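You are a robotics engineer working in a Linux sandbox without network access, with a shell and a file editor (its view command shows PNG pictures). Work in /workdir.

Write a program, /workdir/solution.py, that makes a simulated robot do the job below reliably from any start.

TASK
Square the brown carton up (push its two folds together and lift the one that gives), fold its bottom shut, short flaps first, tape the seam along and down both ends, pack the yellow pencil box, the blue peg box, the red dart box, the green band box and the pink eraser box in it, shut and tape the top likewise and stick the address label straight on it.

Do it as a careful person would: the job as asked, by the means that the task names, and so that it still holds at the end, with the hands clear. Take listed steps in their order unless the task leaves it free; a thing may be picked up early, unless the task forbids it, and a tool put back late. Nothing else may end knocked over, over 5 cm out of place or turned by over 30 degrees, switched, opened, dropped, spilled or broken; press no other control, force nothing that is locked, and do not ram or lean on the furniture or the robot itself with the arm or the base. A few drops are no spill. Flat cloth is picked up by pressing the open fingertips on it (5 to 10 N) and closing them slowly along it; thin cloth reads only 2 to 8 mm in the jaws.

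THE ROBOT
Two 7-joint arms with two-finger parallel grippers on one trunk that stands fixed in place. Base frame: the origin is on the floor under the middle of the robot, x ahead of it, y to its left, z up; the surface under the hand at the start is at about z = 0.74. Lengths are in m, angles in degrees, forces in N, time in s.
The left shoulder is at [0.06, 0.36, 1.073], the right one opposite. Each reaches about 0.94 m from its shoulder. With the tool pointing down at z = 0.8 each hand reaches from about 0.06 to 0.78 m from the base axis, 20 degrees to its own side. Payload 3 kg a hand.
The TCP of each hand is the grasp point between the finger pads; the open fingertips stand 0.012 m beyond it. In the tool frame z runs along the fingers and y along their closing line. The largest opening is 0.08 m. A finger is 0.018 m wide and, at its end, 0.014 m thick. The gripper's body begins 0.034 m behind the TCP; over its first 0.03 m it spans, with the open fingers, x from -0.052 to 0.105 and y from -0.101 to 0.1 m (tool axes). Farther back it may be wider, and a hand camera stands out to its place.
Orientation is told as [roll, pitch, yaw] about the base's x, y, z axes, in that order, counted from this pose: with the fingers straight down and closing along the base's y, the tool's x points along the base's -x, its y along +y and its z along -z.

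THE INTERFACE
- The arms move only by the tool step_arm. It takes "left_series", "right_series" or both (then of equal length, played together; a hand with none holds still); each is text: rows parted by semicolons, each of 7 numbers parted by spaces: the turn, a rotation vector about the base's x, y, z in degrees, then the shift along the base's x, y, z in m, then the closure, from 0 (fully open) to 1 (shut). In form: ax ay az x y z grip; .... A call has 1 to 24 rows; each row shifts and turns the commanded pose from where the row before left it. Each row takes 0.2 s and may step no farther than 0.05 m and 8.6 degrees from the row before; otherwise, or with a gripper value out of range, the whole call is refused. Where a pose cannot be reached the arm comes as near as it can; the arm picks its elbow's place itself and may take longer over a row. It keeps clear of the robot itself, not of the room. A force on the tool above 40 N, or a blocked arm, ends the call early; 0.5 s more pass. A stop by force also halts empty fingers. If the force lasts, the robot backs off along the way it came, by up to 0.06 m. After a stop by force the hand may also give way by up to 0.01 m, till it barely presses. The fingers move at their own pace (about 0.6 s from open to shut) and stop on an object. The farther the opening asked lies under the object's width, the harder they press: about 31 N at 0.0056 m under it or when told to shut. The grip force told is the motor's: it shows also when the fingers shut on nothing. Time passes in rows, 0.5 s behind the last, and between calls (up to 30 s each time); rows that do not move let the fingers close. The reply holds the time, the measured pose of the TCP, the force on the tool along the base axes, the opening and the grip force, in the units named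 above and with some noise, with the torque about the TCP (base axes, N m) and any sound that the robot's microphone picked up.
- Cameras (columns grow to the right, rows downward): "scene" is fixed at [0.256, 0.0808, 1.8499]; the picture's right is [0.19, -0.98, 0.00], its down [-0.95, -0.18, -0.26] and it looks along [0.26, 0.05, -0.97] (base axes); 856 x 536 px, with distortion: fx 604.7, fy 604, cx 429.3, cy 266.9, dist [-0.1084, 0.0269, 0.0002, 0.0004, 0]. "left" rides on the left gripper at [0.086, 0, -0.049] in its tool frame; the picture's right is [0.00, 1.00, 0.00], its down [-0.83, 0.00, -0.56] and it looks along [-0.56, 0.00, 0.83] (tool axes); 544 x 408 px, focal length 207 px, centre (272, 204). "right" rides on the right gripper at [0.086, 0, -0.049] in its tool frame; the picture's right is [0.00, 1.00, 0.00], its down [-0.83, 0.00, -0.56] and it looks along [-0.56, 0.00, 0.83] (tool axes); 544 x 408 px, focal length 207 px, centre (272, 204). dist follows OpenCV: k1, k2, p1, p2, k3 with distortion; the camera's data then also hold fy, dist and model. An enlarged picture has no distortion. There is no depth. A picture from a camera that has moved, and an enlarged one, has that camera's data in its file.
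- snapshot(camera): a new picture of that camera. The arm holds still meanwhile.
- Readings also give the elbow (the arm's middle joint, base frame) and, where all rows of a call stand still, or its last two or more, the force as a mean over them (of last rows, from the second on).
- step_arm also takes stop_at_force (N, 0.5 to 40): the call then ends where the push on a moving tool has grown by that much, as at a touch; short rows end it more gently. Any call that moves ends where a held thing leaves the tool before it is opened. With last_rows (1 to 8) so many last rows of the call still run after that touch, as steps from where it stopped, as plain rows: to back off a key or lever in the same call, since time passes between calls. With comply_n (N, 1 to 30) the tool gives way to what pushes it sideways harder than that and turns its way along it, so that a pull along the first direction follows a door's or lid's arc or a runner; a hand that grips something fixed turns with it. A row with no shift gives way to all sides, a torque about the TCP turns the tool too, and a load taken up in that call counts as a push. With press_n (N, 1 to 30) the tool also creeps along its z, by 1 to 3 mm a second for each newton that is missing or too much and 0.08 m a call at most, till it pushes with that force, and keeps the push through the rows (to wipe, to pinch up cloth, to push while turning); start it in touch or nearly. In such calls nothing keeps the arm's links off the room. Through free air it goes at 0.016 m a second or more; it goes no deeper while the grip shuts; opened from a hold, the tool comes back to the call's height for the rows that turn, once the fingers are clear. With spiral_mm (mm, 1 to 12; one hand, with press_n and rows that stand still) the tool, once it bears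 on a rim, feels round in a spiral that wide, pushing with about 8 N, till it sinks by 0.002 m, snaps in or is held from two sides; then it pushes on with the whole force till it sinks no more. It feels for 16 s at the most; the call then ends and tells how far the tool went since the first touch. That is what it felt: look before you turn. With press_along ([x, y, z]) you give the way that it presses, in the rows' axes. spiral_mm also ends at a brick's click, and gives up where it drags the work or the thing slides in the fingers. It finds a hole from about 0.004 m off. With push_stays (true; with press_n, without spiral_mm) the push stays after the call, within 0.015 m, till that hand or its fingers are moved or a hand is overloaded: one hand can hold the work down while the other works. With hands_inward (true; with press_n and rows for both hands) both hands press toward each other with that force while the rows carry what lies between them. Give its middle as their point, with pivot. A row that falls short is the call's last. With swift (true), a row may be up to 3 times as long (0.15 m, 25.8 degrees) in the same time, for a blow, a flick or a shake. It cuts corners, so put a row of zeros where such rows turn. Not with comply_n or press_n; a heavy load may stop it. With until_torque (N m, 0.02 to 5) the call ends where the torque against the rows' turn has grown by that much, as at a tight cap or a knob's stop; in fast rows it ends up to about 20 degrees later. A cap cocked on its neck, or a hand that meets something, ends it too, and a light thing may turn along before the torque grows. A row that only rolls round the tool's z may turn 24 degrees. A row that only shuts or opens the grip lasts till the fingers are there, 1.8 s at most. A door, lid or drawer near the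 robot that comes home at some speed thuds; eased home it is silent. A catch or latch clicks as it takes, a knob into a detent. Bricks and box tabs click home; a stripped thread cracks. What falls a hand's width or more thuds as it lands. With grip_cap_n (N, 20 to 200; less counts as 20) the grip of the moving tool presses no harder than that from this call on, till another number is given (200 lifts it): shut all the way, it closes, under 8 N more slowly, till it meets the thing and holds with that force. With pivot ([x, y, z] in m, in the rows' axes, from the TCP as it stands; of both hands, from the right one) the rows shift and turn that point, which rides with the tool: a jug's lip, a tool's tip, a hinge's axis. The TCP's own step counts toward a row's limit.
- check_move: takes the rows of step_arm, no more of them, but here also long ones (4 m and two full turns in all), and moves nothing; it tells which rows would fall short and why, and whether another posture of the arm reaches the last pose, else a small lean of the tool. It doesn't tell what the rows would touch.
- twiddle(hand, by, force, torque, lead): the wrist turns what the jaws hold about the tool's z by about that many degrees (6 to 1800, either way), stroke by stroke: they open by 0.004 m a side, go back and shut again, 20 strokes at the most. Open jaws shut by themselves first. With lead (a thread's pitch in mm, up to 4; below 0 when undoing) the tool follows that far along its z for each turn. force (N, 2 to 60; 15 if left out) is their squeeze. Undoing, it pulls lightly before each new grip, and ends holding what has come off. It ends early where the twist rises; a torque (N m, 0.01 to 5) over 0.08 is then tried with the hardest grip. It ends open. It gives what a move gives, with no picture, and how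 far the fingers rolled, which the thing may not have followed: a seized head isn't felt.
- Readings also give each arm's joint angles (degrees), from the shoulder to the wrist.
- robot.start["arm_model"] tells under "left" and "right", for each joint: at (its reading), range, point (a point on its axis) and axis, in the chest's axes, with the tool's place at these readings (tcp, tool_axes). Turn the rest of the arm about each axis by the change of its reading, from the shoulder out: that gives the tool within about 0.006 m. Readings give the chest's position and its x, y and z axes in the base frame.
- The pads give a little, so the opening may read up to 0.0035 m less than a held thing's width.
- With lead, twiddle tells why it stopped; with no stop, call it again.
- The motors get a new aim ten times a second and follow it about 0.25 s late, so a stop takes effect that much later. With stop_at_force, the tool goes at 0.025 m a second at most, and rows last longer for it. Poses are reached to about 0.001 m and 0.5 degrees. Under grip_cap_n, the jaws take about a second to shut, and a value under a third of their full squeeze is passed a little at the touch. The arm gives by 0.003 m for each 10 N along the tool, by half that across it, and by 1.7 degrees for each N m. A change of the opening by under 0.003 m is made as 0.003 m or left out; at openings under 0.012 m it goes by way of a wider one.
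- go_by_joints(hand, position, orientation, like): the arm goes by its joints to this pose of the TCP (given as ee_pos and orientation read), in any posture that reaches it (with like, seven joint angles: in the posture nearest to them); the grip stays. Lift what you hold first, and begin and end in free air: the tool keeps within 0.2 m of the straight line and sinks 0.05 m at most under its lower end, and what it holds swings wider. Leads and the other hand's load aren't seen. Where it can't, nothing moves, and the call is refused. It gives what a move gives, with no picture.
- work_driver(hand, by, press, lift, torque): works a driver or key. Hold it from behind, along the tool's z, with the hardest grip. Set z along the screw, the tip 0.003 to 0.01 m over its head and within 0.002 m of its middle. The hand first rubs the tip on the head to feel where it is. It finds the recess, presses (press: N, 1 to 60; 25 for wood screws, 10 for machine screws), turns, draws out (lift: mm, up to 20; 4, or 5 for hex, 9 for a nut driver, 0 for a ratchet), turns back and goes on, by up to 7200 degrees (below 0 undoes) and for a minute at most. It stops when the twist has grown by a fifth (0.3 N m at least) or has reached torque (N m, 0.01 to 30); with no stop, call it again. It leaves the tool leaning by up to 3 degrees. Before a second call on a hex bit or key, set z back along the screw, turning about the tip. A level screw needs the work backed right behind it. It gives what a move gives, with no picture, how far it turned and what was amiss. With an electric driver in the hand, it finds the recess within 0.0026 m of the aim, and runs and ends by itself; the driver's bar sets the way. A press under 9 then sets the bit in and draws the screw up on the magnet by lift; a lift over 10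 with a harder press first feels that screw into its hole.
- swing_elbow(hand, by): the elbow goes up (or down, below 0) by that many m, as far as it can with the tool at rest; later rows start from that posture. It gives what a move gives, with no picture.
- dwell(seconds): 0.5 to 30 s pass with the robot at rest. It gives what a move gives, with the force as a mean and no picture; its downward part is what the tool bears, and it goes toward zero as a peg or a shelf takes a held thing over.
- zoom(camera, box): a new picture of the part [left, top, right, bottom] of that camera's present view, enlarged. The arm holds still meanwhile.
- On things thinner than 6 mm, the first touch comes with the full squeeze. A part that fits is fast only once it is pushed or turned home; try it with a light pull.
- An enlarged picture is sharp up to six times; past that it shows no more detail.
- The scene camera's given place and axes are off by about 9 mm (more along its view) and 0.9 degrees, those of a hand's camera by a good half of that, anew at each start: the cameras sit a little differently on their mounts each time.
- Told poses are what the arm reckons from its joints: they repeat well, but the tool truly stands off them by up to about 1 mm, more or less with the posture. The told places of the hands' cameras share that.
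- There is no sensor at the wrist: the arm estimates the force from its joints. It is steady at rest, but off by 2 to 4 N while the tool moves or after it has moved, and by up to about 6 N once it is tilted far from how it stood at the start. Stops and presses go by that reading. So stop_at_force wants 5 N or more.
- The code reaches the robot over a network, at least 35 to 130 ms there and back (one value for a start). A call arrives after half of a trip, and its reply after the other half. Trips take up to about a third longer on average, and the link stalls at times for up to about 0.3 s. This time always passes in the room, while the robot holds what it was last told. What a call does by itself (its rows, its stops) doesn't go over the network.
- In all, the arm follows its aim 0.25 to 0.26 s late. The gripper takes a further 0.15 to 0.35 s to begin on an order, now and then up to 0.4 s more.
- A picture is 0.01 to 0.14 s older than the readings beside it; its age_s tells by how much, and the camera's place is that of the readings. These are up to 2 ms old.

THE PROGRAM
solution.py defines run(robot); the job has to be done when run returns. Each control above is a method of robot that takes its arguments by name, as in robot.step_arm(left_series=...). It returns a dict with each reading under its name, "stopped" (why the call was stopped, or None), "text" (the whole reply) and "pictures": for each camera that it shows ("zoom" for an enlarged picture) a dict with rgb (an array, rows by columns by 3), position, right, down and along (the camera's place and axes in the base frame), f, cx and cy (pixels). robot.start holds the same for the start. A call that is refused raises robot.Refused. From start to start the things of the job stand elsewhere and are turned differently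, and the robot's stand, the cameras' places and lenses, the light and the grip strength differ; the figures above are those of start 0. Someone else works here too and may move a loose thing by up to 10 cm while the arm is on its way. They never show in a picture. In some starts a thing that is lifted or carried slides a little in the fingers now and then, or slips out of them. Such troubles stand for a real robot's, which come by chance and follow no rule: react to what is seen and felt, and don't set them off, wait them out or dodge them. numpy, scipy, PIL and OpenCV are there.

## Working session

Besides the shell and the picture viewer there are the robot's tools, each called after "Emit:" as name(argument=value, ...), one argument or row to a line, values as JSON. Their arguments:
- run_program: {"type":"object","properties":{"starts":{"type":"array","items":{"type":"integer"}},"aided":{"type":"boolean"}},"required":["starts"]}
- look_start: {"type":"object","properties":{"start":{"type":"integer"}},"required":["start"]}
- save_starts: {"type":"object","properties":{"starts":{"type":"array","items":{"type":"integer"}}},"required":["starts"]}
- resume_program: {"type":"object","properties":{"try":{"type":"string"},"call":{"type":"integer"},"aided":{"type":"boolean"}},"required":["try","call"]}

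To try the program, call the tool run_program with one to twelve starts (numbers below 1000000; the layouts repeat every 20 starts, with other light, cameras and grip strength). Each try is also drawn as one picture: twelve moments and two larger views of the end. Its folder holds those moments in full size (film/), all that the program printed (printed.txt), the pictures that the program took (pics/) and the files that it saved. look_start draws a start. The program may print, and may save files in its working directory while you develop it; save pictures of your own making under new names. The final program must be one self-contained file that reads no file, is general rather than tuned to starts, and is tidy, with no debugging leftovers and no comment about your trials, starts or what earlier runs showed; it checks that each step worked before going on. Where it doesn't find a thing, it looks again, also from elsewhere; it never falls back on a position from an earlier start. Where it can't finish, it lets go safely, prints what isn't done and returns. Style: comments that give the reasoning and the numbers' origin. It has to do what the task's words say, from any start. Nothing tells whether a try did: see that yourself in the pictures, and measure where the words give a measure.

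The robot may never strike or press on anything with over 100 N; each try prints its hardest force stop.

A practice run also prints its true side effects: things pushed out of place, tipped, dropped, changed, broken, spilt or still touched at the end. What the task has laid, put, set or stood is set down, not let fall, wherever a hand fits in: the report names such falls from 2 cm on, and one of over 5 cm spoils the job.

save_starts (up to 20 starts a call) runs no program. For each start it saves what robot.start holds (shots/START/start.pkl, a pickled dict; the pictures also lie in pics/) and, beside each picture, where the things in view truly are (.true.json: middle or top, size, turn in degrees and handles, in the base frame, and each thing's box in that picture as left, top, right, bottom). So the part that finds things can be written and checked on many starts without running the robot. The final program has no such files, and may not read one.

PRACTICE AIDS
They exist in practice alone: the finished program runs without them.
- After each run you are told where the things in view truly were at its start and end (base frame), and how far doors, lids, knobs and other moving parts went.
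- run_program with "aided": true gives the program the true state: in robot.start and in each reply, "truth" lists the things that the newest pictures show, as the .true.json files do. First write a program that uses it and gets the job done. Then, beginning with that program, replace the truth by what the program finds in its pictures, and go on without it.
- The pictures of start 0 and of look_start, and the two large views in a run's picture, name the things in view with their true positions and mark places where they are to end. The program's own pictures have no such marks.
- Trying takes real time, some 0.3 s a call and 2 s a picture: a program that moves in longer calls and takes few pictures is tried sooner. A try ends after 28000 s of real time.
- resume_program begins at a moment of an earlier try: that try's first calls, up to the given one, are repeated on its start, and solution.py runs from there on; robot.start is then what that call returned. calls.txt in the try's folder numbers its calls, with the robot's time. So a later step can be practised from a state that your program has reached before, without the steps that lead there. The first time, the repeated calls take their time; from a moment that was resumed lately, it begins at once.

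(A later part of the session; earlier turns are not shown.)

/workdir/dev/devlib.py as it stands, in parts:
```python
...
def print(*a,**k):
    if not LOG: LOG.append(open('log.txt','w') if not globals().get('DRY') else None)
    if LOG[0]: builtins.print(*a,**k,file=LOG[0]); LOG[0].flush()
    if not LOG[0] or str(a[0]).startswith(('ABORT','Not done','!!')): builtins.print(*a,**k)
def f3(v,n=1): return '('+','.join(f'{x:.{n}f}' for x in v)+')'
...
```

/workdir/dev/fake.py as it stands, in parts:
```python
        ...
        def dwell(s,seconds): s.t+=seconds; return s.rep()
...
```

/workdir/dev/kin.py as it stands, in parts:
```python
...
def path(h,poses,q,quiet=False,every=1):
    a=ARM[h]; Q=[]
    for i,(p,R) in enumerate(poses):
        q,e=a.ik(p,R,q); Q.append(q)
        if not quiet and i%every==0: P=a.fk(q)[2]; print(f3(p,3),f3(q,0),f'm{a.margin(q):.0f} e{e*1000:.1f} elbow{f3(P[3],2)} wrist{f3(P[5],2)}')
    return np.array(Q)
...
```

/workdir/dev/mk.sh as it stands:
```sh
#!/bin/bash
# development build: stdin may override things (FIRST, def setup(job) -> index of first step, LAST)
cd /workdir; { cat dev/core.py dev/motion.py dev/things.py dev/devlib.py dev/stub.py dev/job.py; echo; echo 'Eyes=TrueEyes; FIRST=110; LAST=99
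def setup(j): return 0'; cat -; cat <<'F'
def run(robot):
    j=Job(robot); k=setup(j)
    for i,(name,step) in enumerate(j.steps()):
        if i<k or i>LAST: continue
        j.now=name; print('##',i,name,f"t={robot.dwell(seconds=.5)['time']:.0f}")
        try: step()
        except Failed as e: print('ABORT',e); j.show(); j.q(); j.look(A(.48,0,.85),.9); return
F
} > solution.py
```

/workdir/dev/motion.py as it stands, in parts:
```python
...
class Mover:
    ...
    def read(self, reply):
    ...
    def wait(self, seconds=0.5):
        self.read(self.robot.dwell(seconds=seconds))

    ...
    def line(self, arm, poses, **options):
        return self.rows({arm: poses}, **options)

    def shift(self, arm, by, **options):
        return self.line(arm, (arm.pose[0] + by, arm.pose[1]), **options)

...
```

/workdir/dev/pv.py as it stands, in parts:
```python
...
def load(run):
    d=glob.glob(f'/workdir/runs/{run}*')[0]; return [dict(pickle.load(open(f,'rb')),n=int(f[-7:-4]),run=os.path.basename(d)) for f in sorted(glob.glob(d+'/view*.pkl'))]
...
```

```bash
cd /workdir; ls runs | tail -30
```

```text
052_start8
053_start8
054_start8
055_start8
056_start8
057_start8
058_start8
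059_start8
060_start8
061_start8
062_start8
063_start11
063_start13
063_start8
064_start8
065_start8
066_start8
067_start8
068_start8
069_start8
070_start8
071_start8
072_start8
073_start0
073_start10
073_start11
073_start13
073_start2
073_start6
074_start11
```

```bash
cd /workdir; sed -n 108,120p runs/073_start11/calls.txt | cut -c1-260; tail -20 runs/073_start11/log.txt; cat solution.py | tail -40
```

```text
108 172.9 s step_arm
109 174.2 s go_by_joints
110 174.2 s zoom
111 175.7 s go_by_joints
112 177.1 s step_arm
113 179.0 s step_arm
114 180.0 s dwell
115 182.5 s step_arm
116 187.1 s go_by_joints
117 188.7 s step_arm
118 189.8 s dwell
119 191.3 s step_arm
120 192.4 s dwell
[gun] |R (451,-312,768) e(-0.1,0.2,-0.2) F(0.2,-1.4,0.2) w22.0
  !plan right tape (1.88,17.21,3.03,7.82,0.18) (0.4,1.0,0.0,1.0,1.0) (-32,50,75,98,74,40,59) -> (-42,54,82,120,89,35,38)
[(96.0, -0.126, -0.039)] |R (673,56,1041) e(-0.3,-0.1,0.2) F(1.6,-1.6,-2.2) w22.0
      M (-0.03)[(96.0, -0.109, -0.039)] |R (658,56,1041) e(0.8,-0.6,0.1) F(4.9,-3.0,-2.6) w22.0
      M (0.61)[(96.0, -0.1067, -0.039)] |R (655,56,1042) e(0.9,-1.2,0.7) F(5.0,-2.3,-3.5) w22.0
      M (0.52)[(96.0, -0.1035, -0.039)] |R (652,56,1042) e(0.9,-0.6,0.8) F(5.0,-2.5,-4.1) w22.4
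      M (0.61)[(96.0, -0.1012, -0.039)] |R (651,56,1042) e(1.7,-1.4,0.8) F(4.9,-2.1,-3.7) w22.4
      M (0.56)[(96.0, -0.0984, -0.004)] |R (647,56,1077) e(0.6,-0.8,1.2) F(3.3,-2.6,-1.5) w22.7
      M (0.47)[(96.0, -0.126, -0.004)] |R (674,55,1076) e(-0.2,-0.7,0.4) F(1.1,-2.4,-3.5) w22.0
      M (0.02)[(96.0, -0.126, -0.039)] |R (673,56,1041) e(-0.6,-0.5,0.2) F(0.7,-2.7,-3.3) w22.0
      M (0.17)[(96.0, -0.109, -0.039)] |R (657,56,1042) e(0.7,-0.4,0.5) F(4.2,-2.3,-4.3) w22.0
      M (0.65)[(96.0, -0.105, -0.039)] |R (654,56,1042) e(0.9,-0.6,0.5) F(6.2,-2.9,-4.5) w22.0
      M (0.58)[(96.0, -0.101, -0.039)] |R (650,56,1042) e(0.8,-0.8,0.8) F(5.5,-1.3,-4.5) w22.7
      M (0.85)[(96.0, -0.097, -0.039)] |R (646,56,1042) e(1.5,-0.9,0.7) F(5.3,-2.4,-3.6) w22.7
      M (0.75)[(96.0, -0.093, -0.004)] |R (642,56,1076) e(1.6,-1.4,0.3) F(4.7,-3.3,-3.3) w23.4
      M (0.65)[(96.0, -0.126, -0.004)] |R (673,56,1076) e(-0.3,-0.4,-0.3) F(1.6,-2.6,-4.3) w22.0
      M (0.09)ABORT the tape does not take hold on the far end
[] |L (421,63,917) e(-0.7,-1.1,4.0) F(-2.2,-0.7,9.5) w0.0 |R (673,56,1076) e(-0.3,-0.4,-0.3) F(1.6,-2.6,-4.3) w22.0
   q (34,-1,5,149,-18,23,54) (27,32,-7,100,114,81,52)
    {} [[0.497, 0.134, 0.856], 179.0, 90]
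        self.line(left, dab(-0.048, -0.02, 0.012), step=0.01)
        for along in (-0.015, 0.015, 0.044):
            self.line(left, [dab(along, 0, 0.016), dab(along, 0, -0.003), dab(along, 0, -0.003), dab(along, 0, 0.014)], step=0.008)
        self.shift(left, Z * 0.08)
        self.see_carton(left)
        self.eyes.label(self.eyes.look(left, place, 0.25))

    def steps(self):
        return [("look round", self.survey),
                ("square the carton", self.square),
                ("stand it bottom up", lambda: self.stand_up(self.work_x)),
                ("fold the bottom shut", self.fold_shut),
                ("tape the bottom", self.tape),
                ("turn the carton over", self.turn_over),
                *[("pack the " + name, lambda name=name: self.pack(name)) for name in BOXES],
                ("fold the top shut", self.fold_shut),
                ("tape the top", self.tape),
                ("stick the label on", self.label),
                ("take the hands clear", lambda: [self.park(arm) for arm in self.arms])]

Eyes=TrueEyes; FIRST=110; LAST=99
def setup(j): return 0
def setup(j):
    r=j.right
    def rep(tag):
        q=j.read(j.robot.snapshot(camera='right')); T={t['name']:t for t in q.get('truth',[])}; g=T.get('red tape gun')
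        builtins.print(tag,'grip',q['right_gripper_force'],q['left_gripper_force'],'w',r.width,'F',f3(r.force),'M',f3(r.measured[1].T@r.moment,2),g and (f3(r.measured[1].T@(g['centre']-r.measured[0])*1e3),g['tilt']))
    rep('grasp')
    for k in range(5): j.shift(r,Z*.01*(k+1),step=.015); rep('lift')
    j.wait(3); rep('wait')
    j.shift(r,Z*.1); rep('fast')
    j.shift(r,-Z*.1); j.shift(r,Z*.1); rep('fast')
    return 99
def run(robot):
    j=Job(robot); k=setup(j)
    for i,(name,step) in enumerate(j.steps()):
        if i<k or i>LAST: continue
        j.now=name; print('##',i,name,f"t={robot.dwell(seconds=.5)['time']:.0f}")
        try: step()
        except Failed as e: print('ABORT',e); j.show(); j.q(); j.look(A(.48,0,.85),.9); return
```

```bash
cd /workdir; grep -H "^\[gun\]" runs/073*/log.txt; grep -H "^\[pinch\]" runs/073*/log.txt | head -3
dev/mk.sh <<'E'
def setup(j):
    r=j.right
    def rep(tag):
        q=j.read(j.robot.dwell(seconds=.5)); p=j.robot.snapshot(camera='right'); T={t['name']:t for t in p.get('truth',[])}; g=T.get('red tape gun')
        if not g:
            p=j.robot.snapshot(camera='scene'); T={t['name']:t for t in p.get('truth',[])}; g=T.get('red tape gun')
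        builtins.print(tag,'grip',q['right_gripper_force'],q['left_gripper_force'],'w',r.width,'F',f3(r.force),'M',f3(r.measured[1].T@r.moment,2),g and (f3(r.measured[1].T@(g['centre']-r.measured[0])*1e3),g['tilt']))
    rep('grasp')
    for k in range(4): j.shift(r,Z*.01*(k+1),step=.015); rep('lift')
    j.wait(3); rep('wait')
    j.shift(r,Z*.15); rep('fast')
    j.shift(r,-Z*.1); j.shift(r,Z*.1); rep('fast')
    return 99
E
```

```text
runs/073_start0/log.txt:[gun] |R (448,-171,768) e(-0.0,-0.3,-0.1) F(-0.3,0.6,-0.7) w21.8
runs/073_start10/log.txt:[gun] |R (398,-282,768) e(-0.5,0.2,0.1) F(-0.9,-1.3,1.5) w21.8
runs/073_start11/log.txt:[gun] |R (451,-312,768) e(-0.1,0.2,-0.2) F(0.2,-1.4,0.2) w22.0
runs/073_start2/log.txt:[gun] |R (547,-175,768) e(-0.4,-0.1,0.2) F(1.6,-1.0,0.1) w22.0
runs/073_start6/log.txt:[gun] |R (518,-343,768) e(-0.4,0.3,-0.2) F(-0.7,0.1,0.3) w22.0
runs/073_start6/log.txt:[gun] |R (518,-344,768) e(-0.4,-0.0,0.2) F(0.1,0.6,0.4) w22.0
runs/073_start0/log.txt:[pinch] |L (362,9,886) e(-0.2,0.0,0.2) F(-0.9,0.2,1.5) w3.1
runs/073_start0/log.txt:[pinch] |L (405,-30,888) e(0.2,0.1,-0.4) F(-1.5,1.3,-0.1) w3.1
runs/073_start10/log.txt:[pinch] |L (361,-92,881) e(-0.1,-0.2,-0.5) F(0.0,1.4,-1.1) w3.1
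```

Emit:
resume_program(
  try="073_start11",
  call=114,
  aided=true,
)

```text
start 11: the program ran to its end; ended at 201 s after 25 calls; force stops 0; side effects: kit carton back bottom is still touched; kit carton front bottom is still touched; kit gun is still touched; picture: runs/075_start11/film.png
truly, at the start (base frame, m): brown carton middle [0.445, 0.065, 0.742], turned -50.0 degrees; yellow pencil box middle [0.645, 0.355, 0.754], turned -102.0 degrees; brown carton inside top [0.415, 0.039, 0.813], turned -50.0 degrees; blue peg box middle [0.562, 0.376, 0.76], turned -102.0 degrees; red dart box middle [0.479, 0.391, 0.755], turned -102.0 degrees; green band box middle [0.588, 0.256, 0.761], turned -102.0 degrees; pink eraser box middle [0.49, 0.277, 0.757], turned -102.0 degrees; address label middle [0.484, -0.485, 0.815], turned -77.0 degrees; brown carton back wall middle [0.536, -0.042, 0.751], turned to 178.0 degrees (shut 90.0, open 0.0); brown carton back bottom flap middle [0.474, -0.094, 0.751], turned to 0.0 degrees (shut 90.0, open 0.0); brown carton back top flap middle [0.598, 0.011, 0.751], turned to 0.0 degrees (shut 90.0, open 0.0); red tape gun middle [0.493, -0.31, 0.769], turned -1.0 degrees; brown carton front bottom flap middle [0.384, 0.012, 0.742], turned to 0.0 degrees (shut 90.0, open 0.0); carton leaflet middle [0.831, 0.004, 0.873], turned -90.0 degrees; brown carton left wall middle [0.426, 0.088, 0.748], turned to 2.0 degrees (shut 90.0, open 0.0); grey stock tray middle [0.552, 0.327, 0.746], turned -102.0 degrees
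truly, at the end (base frame, m): brown carton middle [0.498, 0.133, 0.856], turned 178.0 degrees; yellow pencil box middle [0.645, 0.355, 0.754], turned -102.0 degrees; brown carton inside top [0.496, 0.061, 0.896], turned 178.0 degrees; blue peg box middle [0.562, 0.376, 0.76], turned -102.0 degrees; red dart box middle [0.479, 0.391, 0.755], turned -102.0 degrees; green band box middle [0.588, 0.256, 0.761], turned -102.0 degrees; pink eraser box middle [0.49, 0.277, 0.757], turned -102.0 degrees; address label middle [0.484, -0.485, 0.815], turned -77.0 degrees; brown carton right bottom flap middle [0.429, 0.064, 0.898], turned to 90.0 degrees (shut 90.0, open 0.0); brown carton right wall middle [0.393, 0.065, 0.856], turned to 89.6 degrees (shut 90.0, open 0.0); red tape gun middle [0.489, -0.296, 0.999], turned -1.0 degrees; brown carton back bottom flap middle [0.493, 0.025, 0.902], turned to 90.3 degrees (shut 90.0, open 0.0); brown carton front bottom flap middle [0.497, 0.097, 0.902], turned to 90.3 degrees (shut 90.0, open 0.0); brown carton back wall middle [0.492, -0.011, 0.856], turned to 90.4 degrees (shut 90.0, open 0.0); brown carton right top flap middle [0.394, 0.065, 0.779], turned to 0.6 degrees (shut 90.0, open 0.0); brown carton left bottom flap middle [0.561, 0.059, 0.898], turned to 90.0 degrees (shut 90.0, open 0.0)
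truly, parts that move: brown carton back wall turns from 90 (shut) to 0 (open) degrees: 178 at the start, 90.3 to 178 on the way, 90.4 at the end; brown carton back bottom flap turns from 90 (shut) to 0 (open) degrees: 0 at the start, 0 to 90.3 on the way, 90.3 at the end; brown carton back top flap turns from 90 (shut) to 0 (open) degrees: 0 at the start, 0 to 0 on the way, 0 at the end; brown carton front bottom flap turns from 90 (shut) to 0 (open) degrees: 0 at the start, 0 to 90.3 on the way, 90.3 at the end; brown carton left wall turns from 90 (shut) to 0 (open) degrees: 2 at the start, 2 to 2 on the way, 2 at the end; brown carton right bottom flap turns from 90 (shut) to 0 (open) degrees: 90 at the start, 90 to 90 on the way, 90 at the end; brown carton right wall turns from 90 (shut) to 0 (open) degrees: 89.6 at the start, 89.6 to 89.6 on the way, 89.6 at the end; brown carton right top flap turns from 90 (shut) to 0 (open) degrees: 0.6 at the start, 0.6 to 0.6 on the way, 0.6 at the end
grasp grip 20.2 16.4 w 0.022 F (1.0,-1.9,0.3) M (0.11,-0.11,-0.14) ('(-41.6,17.9,-7.1)', 0)
lift grip 19.7 15.6 w 0.022 F (0.4,0.0,-4.4) M (0.14,0.31,0.13) ('(-42.2,16.9,-6.9)', 0)
lift grip 20.2 15.6 w 0.022 F (0.4,-1.3,-4.7) M (-0.04,0.14,0.13) ('(-42.0,16.9,-6.8)', 1)
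lift grip 20.6 15.6 w 0.022 F (-0.3,-1.5,-2.4) M (0.10,-0.00,0.15) ('(-42.2,17.0,7.6)', 19)
lift grip 20.0 15.1 w 0.022 F (0.8,-0.4,-3.5) M (0.09,0.47,0.07) ('(-41.7,17.9,8.2)', 19)
wait grip 19.7 15.4 w 0.022 F (0.7,-0.5,-3.6) M (0.07,0.46,0.05) ('(-41.7,17.9,8.2)', 19)
fast grip 20.3 16.2 w 0.022 F (0.3,-0.4,-4.5) M (0.01,0.13,-0.14) ('(-40.3,17.1,13.4)', 26)
fast grip 20.3 15.5 w 0.022 F (0.4,-1.3,-4.1) M (-0.16,0.35,-0.11) ('(-40.4,17.1,13.3)', 26)
```

```bash
cd /workdir; 
dev/mk.sh <<'E'
def setup(j):
    r=j.right
    def rep(tag):
        q=j.read(j.robot.dwell(seconds=2)); p=j.robot.snapshot(camera='right'); T={t['name']:t for t in p.get('truth',[])}; g=T.get('red tape gun')
        builtins.print(tag,'grip',q['right_gripper_force'],'w',r.width,'F',f3(r.force),'M',f3(r.measured[1].T@r.moment,2),g and (f3(r.measured[1].T@(g['centre']-r.measured[0])*1e3),g['tilt']))
    rep('grasp')
    j.shift(r,Z*.015,step=.015); rep('lift')
    for k in range(3):
        P,R=r.pose; j.line(r,[(P+Z*.015,R),(P,R)]*2,step=.05); rep('shake')
    j.line(r,[(P+X*.045,R),(P,R)]*2,step=.05); rep('shake x')
    for k in range(8): j.shift(r,Z*.012,step=.003); rep('slow')
    j.shift(r,Z*.15); rep('fast')
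    return 99
E
```

```text
(no output)
```

Emit:
resume_program(
  try="073_start11",
  call=114,
  aided=true,
)

```text
start 11: the program ran to its end; ended at 239 s after 45 calls; force stops 0; side effects: kit carton back bottom is still touched; kit carton front bottom is still touched; kit gun is still touched; picture: runs/076_start11/film.png
truly, at the start (base frame, m): brown carton middle [0.445, 0.065, 0.742], turned -50.0 degrees; yellow pencil box middle [0.645, 0.355, 0.754], turned -102.0 degrees; brown carton inside top [0.415, 0.039, 0.813], turned -50.0 degrees; blue peg box middle [0.562, 0.376, 0.76], turned -102.0 degrees; red dart box middle [0.479, 0.391, 0.755], turned -102.0 degrees; green band box middle [0.588, 0.256, 0.761], turned -102.0 degrees; pink eraser box middle [0.49, 0.277, 0.757], turned -102.0 degrees; address label middle [0.484, -0.485, 0.815], turned -77.0 degrees; brown carton back wall middle [0.536, -0.042, 0.751], turned to 178.0 degrees (shut 90.0, open 0.0); brown carton back bottom flap middle [0.474, -0.094, 0.751], turned to 0.0 degrees (shut 90.0, open 0.0); brown carton back top flap middle [0.598, 0.011, 0.751], turned to 0.0 degrees (shut 90.0, open 0.0); red tape gun middle [0.493, -0.31, 0.769], turned -1.0 degrees; brown carton front bottom flap middle [0.384, 0.012, 0.742], turned to 0.0 degrees (shut 90.0, open 0.0); carton leaflet middle [0.831, 0.004, 0.873], turned -90.0 degrees; brown carton left wall middle [0.426, 0.088, 0.748], turned to 2.0 degrees (shut 90.0, open 0.0); grey stock tray middle [0.552, 0.327, 0.746], turned -102.0 degrees
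truly, at the end (base frame, m): brown carton middle [0.499, 0.133, 0.856], turned 178.0 degrees; yellow pencil box middle [0.645, 0.355, 0.754], turned -102.0 degrees; brown carton inside top [0.496, 0.061, 0.896], turned 178.0 degrees; blue peg box middle [0.562, 0.376, 0.76], turned -102.0 degrees; red dart box middle [0.479, 0.391, 0.755], turned -102.0 degrees; green band box middle [0.588, 0.256, 0.761], turned -102.0 degrees; pink eraser box middle [0.49, 0.277, 0.757], turned -102.0 degrees; address label middle [0.484, -0.485, 0.815], turned -77.0 degrees; brown carton right bottom flap middle [0.429, 0.064, 0.898], turned to 90.0 degrees (shut 90.0, open 0.0); brown carton right wall middle [0.394, 0.065, 0.856], turned to 89.6 degrees (shut 90.0, open 0.0); red tape gun middle [0.49, -0.296, 1.009], turned -1.0 degrees; brown carton back bottom flap middle [0.494, 0.025, 0.902], turned to 90.3 degrees (shut 90.0, open 0.0); brown carton front bottom flap middle [0.497, 0.097, 0.902], turned to 90.3 degrees (shut 90.0, open 0.0); brown carton back wall middle [0.492, -0.01, 0.856], turned to 90.4 degrees (shut 90.0, open 0.0); brown carton right top flap middle [0.394, 0.065, 0.779], turned to 0.6 degrees (shut 90.0, open 0.0); brown carton left bottom flap middle [0.562, 0.059, 0.898], turned to 90.0 degrees (shut 90.0, open 0.0)
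truly, parts that move: brown carton back wall turns from 90 (shut) to 0 (open) degrees: 178 at the start, 90.3 to 178 on the way, 90.4 at the end; brown carton back bottom flap turns from 90 (shut) to 0 (open) degrees: 0 at the start, 0 to 90.3 on the way, 90.3 at the end; brown carton back top flap turns from 90 (shut) to 0 (open) degrees: 0 at the start, 0 to 0 on the way, 0 at the end; brown carton front bottom flap turns from 90 (shut) to 0 (open) degrees: 0 at the start, 0 to 90.3 on the way, 90.3 at the end; brown carton left wall turns from 90 (shut) to 0 (open) degrees: 2 at the start, 2 to 2 on the way, 2 at the end; brown carton right bottom flap turns from 90 (shut) to 0 (open) degrees: 90 at the start, 90 to 90 on the way, 90 at the end; brown carton right wall turns from 90 (shut) to 0 (open) degrees: 89.6 at the start, 89.6 to 89.6 on the way, 89.6 at the end; brown carton right top flap turns from 90 (shut) to 0 (open) degrees: 0.6 at the start, 0.6 to 0.6 on the way, 0.6 at the end
grasp grip 20.2 w 0.022 F (-0.6,-1.6,3.2) M (-0.05,0.21,-0.17) ('(-41.7,16.9,-7.2)', 0)
lift grip 19.8 w 0.022 F (0.3,-1.1,-4.8) M (0.01,0.24,0.00) ('(-42.5,17.1,-4.1)', 4)
shake grip 20.2 w 0.022 F (0.0,0.8,-0.1) M (0.10,-0.04,-0.05) ('(-42.7,17.4,-2.9)', 5)
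shake grip 20.6 w 0.022 F (0.3,-1.6,-2.0) M (0.09,-0.28,-0.14) ('(-43.0,17.1,-3.0)', 5)
shake grip 20.3 w 0.022 F (-0.3,-0.4,-2.5) M (0.06,-0.10,-0.28) ('(-43.6,17.2,-2.4)', 5)
shake x grip 20.2 w 0.022 F (0.8,-2.0,-3.4) M (-0.17,0.27,-0.16) ('(-43.2,17.4,-3.0)', 4)
slow grip 20.0 w 0.022 F (-1.0,0.0,-2.8) M (0.08,0.01,0.21) ('(-43.5,17.6,-2.9)', 5)
slow grip 20.2 w 0.022 F (1.3,-1.1,-3.3) M (0.08,0.44,0.02) ('(-43.3,17.4,-2.3)', 5)
slow grip 19.8 w 0.022 F (0.3,-0.8,-3.1) M (0.12,0.36,0.16) ('(-43.9,17.2,-2.3)', 5)
slow grip 19.8 w 0.022 F (-0.1,-1.0,-4.1) M (-0.04,0.31,0.06) ('(-43.5,17.4,-2.3)', 6)
slow grip 19.7 w 0.022 F (0.3,-1.9,-3.7) M (-0.05,0.33,0.03) ('(-44.3,17.2,-1.3)', 6)
slow grip 19.9 w 0.022 F (0.6,-0.8,-3.4) M (0.24,0.26,0.01) ('(-43.9,17.3,-1.2)', 6)
slow grip 19.9 w 0.022 F (0.0,-1.5,-4.4) M (-0.02,0.25,0.16) ('(-43.4,17.1,-0.8)', 7)
slow grip 20.5 w 0.022 F (0.1,-1.1,-4.3) M (0.07,0.20,0.15) ('(-43.5,17.2,-1.0)', 7)
fast grip 19.9 w 0.022 F (0.4,-1.2,-3.4) M (-0.06,0.39,0.06) ('(-41.9,17.2,14.4)', 26)
```

```bash
cd /workdir; ls runs/076_start11/pics | head -40; cat dev/mont.py; cat dev/vis.py; cat dev/pv.py
```

```text
145_right.json
145_right.png
148_right.json
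148_right.png
152_right.json
152_right.png
155_right.json
155_right.png
159_right.json
159_right.png
162_right.json
162_right.png
165_right.json
165_right.png
169_right.json
169_right.png
172_right.json
172_right.png
175_right.json
175_right.png
179_right.json
179_right.png
182_right.json
182_right.png
185_right.json
185_right.png
189_right.json
189_right.png
192_right.json
192_right.png
import sys,glob,os
from PIL import Image,ImageDraw
# usage: mont.py run(or 'last') cols width [indices or pattern]
run=sys.argv[1]
if run=='last': run=sorted(glob.glob('/workdir/runs/*'),key=os.path.getmtime)[-1]
elif not os.path.isdir(run): run=glob.glob(f'/workdir/runs/{run}*')[0]
cols=int(sys.argv[2]); W=int(sys.argv[3])
fs=[f for f in sorted(glob.glob(run+'/pics/*.png')) if not os.path.basename(f).startswith('000')]
sel=sys.argv[4:]
if sel:
    if sel[0]=='film': fs=sorted(glob.glob(run+'/film/*.png'))
    elif ':' in sel[0]:
        a,b=sel[0].split(':'); fs=fs[int(a) if a else None:int(b) if b else None]
    elif sel[0].isdigit(): fs=[f for f in fs if int(os.path.basename(f).split('_')[0]) in map(int,sel)]
    else: fs=[f for f in fs if sel[0] in f]
ims=[Image.open(f).convert('RGB') for f in fs]
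H=max(int(i.size[1]*W/i.size[0]) for i in ims)
rows=(len(ims)+cols-1)//cols
M=Image.new('RGB',(cols*W,rows*H))
for k,(f,i) in enumerate(zip(fs,ims)):
    i=i.resize((W,int(i.size[1]*W/i.size[0])),Image.LANCZOS); ImageDraw.Draw(i).text((3,3),os.path.basename(f)[:-4],fill=(255,255,0),stroke_width=1,stroke_fill=(0,0,0))
    M.paste(i,(k%cols*W,k//cols*H))
M.save('/workdir/pics/m.png'); print(run,len(ims),M.size)
# offline helpers for the vision work
import sys,glob,pickle,cv2,numpy as np
sys.path.insert(0,'/workdir/dev')
from pv import *
def proj(pic,P):
    d=np.asarray(P)-pic['position']; z=d@pic['along']; return np.stack([pic['cx']+pic['f']*(d@pic['right'])/z,pic['cy']+pic['f']*(d@pic['down'])/z],-1)
def top(pic,x,y,z,r,res=.0005):
    n=int(2*r/res); a=(np.arange(n)-n/2)*res; P=np.stack(np.broadcast_arrays(x-a[:,None],y-a[None,:],z),-1); uv=proj(pic,P).astype(np.float32)
    return cv2.remap(pic['rgb'],uv[...,0],uv[...,1],cv2.INTER_LINEAR)
# montage of saved views: pv.py RUN COLS WIDTH sel...   (sel: numbers, a:b, or text in step/kind)
import sys,glob,pickle,cv2,numpy as np,os
def load(run):
    d=glob.glob(f'/workdir/runs/{run}*')[0]; return [dict(pickle.load(open(f,'rb')),n=int(f[-7:-4]),run=os.path.basename(d)) for f in sorted(glob.glob(d+'/view*.pkl'))]
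def sheet(ims,cols,W,out='/workdir/pics/m.png'):
    ims=[cv2.resize(i,(W,int(i.shape[0]*W/i.shape[1])),interpolation=cv2.INTER_AREA if W<i.shape[1] else cv2.INTER_CUBIC) for i in ims]; H=max(i.shape[0] for i in ims)
    M=np.zeros((H*-(-len(ims)//cols),W*cols,3),np.uint8)
    for k,i in enumerate(ims): M[k//cols*H:k//cols*H+i.shape[0],k%cols*W:k%cols*W+W]=i
    cv2.imwrite(out,M[...,::-1])
def tag(im,t): im=np.ascontiguousarray(im).copy(); cv2.putText(im,t,(4,18),0,.6,(0,0,0),3); cv2.putText(im,t,(4,18),0,.6,(255,255,0),1); return im
if __name__=='__main__':
    V=load(sys.argv[1]); o=[]
    for s in sys.argv[4:] or [':']:
        if ':' in s: a,b=s.split(':'); o+=V[int(a) if a else None:int(b) if b else None]
        elif s.isdigit(): o+=[v for v in V if v['n']==int(s)]
        else: o+=[v for v in V if s in v['step'] or s in v.get('kind','')]
    sheet([tag(v['pic']['rgb'],f"{v['n']} {v['arm'][0]} {v.get('kind','')}") for v in o],int(sys.argv[2]),int(sys.argv[3]))
```

```bash
cd /workdir; python3 dev/mont.py 076 3 520 145 152 192
```

```text
/workdir/runs/076_start11 3 (1560, 390)
```

View /workdir/pics/m.png

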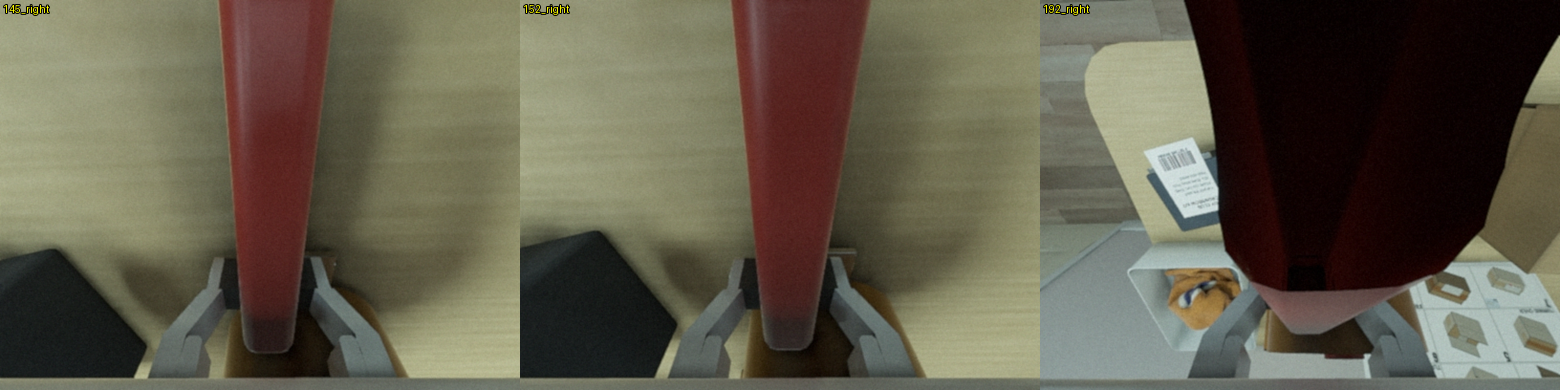

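```bash
cd /workdir; python3 - <<'E'
import sys; sys.path.insert(0,'dev')
from vis import *
for r in ('073_start10','073_start0','073_start2','063_start8'):
    print(r); last=None
    for v in load(r):
        t=v['truth'].get('grey stock tray')
        if t:
            k=(t['centre'],t['yaw'])
            print('  ',v['n'],v['step'],v.get('kind',''),k if k!=last else '', t['size'] if last is None else ''); last=k
E
grep -A3 "^## 5" runs/073_start10/log.txt; grep -A12 "^## 5" runs/073_start0/log.txt
```

```text
073_start10
   1 look round  ([0.562, 0.387, 0.746], 178.0) [0.225, 0.27, 0.012]
   22 pack the yellow pencil box yellow pencil box  
   24 pack the blue peg box blue peg box ([0.562, 0.401, 0.746], 178.0) 
   26 pack the red dart box red dart box  
073_start0
   1 look round  ([0.501, 0.495, 0.746], 28.0) [0.225, 0.27, 0.012]
   2 look round   
   3 look round   
   24 pack the yellow pencil box yellow pencil box  
   26 pack the blue peg box blue peg box ([0.509, 0.485, 0.746], 29.0) 
   28 pack the red dart box red dart box  
   30 pack the green band box green band box  
   32 pack the pink eraser box pink eraser box  
073_start2
   1 look round  ([0.729, 0.471, 0.746], -101.0) [0.225, 0.27, 0.012]
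   3 look round   
   22 pack the yellow pencil box yellow pencil box  
   24 pack the blue peg box blue peg box ([0.714, 0.477, 0.746], -101.0) 
   26 pack the red dart box red dart box  
   28 pack the green band box green band box  
   30 pack the pink eraser box pink eraser box  
063_start8
   1 look round  ([0.463, 0.36, 0.746], 4.0) [0.225, 0.27, 0.012]
   2 look round   
   3 look round   
   5 look round   
   22 pack the yellow pencil box yellow pencil box  
   24 pack the blue peg box blue peg box ([0.467, 0.346, 0.746], 5.0) 
   26 pack the red dart box red dart box  
   28 pack the green band box green band box  
   30 pack the pink eraser box pink eraser box  
## 5 turn the carton over t=266
  !plan left turn_over (0.83,4.77,0.36,2.92,1.33) (0.0,0.0,0.2,0.0,0.2) (85,35,-87,157,107,113,1) -> (68,44,-58,152,119,114,-7)
  !way left (68,5,-71,156,93,86,-3) (63,4,-66,156,93,86,-3)
  !plan right turn_over (0.95,24.25,0.36,4.42,4.48) (1.0,0.2,0.2,0.0,0.4) (-63,45,81,147,80,38,-1) -> (-45,59,64,138,83,33,-16)
## 5 turn the carton over t=288
  !plan left turn_over (0.82,1.30,0.36,2.90,4.32) (0.0,0.2,0.2,0.0,0.6) (-91,30,88,158,78,54,-1) -> (-61,46,60,150,82,45,-18)
  !way left (78,8,-81,157,95,89,-3) (74,5,-77,157,94,87,-3)
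  !plan right turn_over (0.95,28.18,0.36,4.36,4.49) (1.0,0.2,0.2,0.0,0.4) (-64,46,81,147,80,37,-1) -> (-45,59,64,138,83,32,-16)
[press] |L (429,146,854) e(0.8,6.7,-0.2) F(-1.8,15.4,2.2) w56.1 |R (441,-27,854) e(1.5,-6.9,-0.4) F(-1.3,-18.4,-2.7) w55.8
[turned] |L (509,128,878) e(0.9,8.0,-0.5) F(-0.3,14.8,0.4) w56.1 |R (511,-45,881) e(2.3,-5.4,2.9) F(-5.2,-14.0,4.5) w56.1
  !way left (54,-3,-33,137,31,76,82) (61,-4,-40,138,30,76,82)
   carton (0.512,0.041) d(2,1) yaw -0.4 skew -0.4 (0,1,0,1)  
[pinch] |L (405,-30,888) e(0.2,0.1,-0.4) F(-1.5,1.3,-0.1) w3.1
[stood] |L (493,-24,896) e(-0.1,-0.0,0.7) F(-0.4,-0.6,0.3) w3.1
   carton (0.452,0.050) d(0,0) yaw -3.3 skew -0.5 (0,1,-0,1)  
## 6 pack the yellow pencil box t=337
   0.0 0.0 0.0
```

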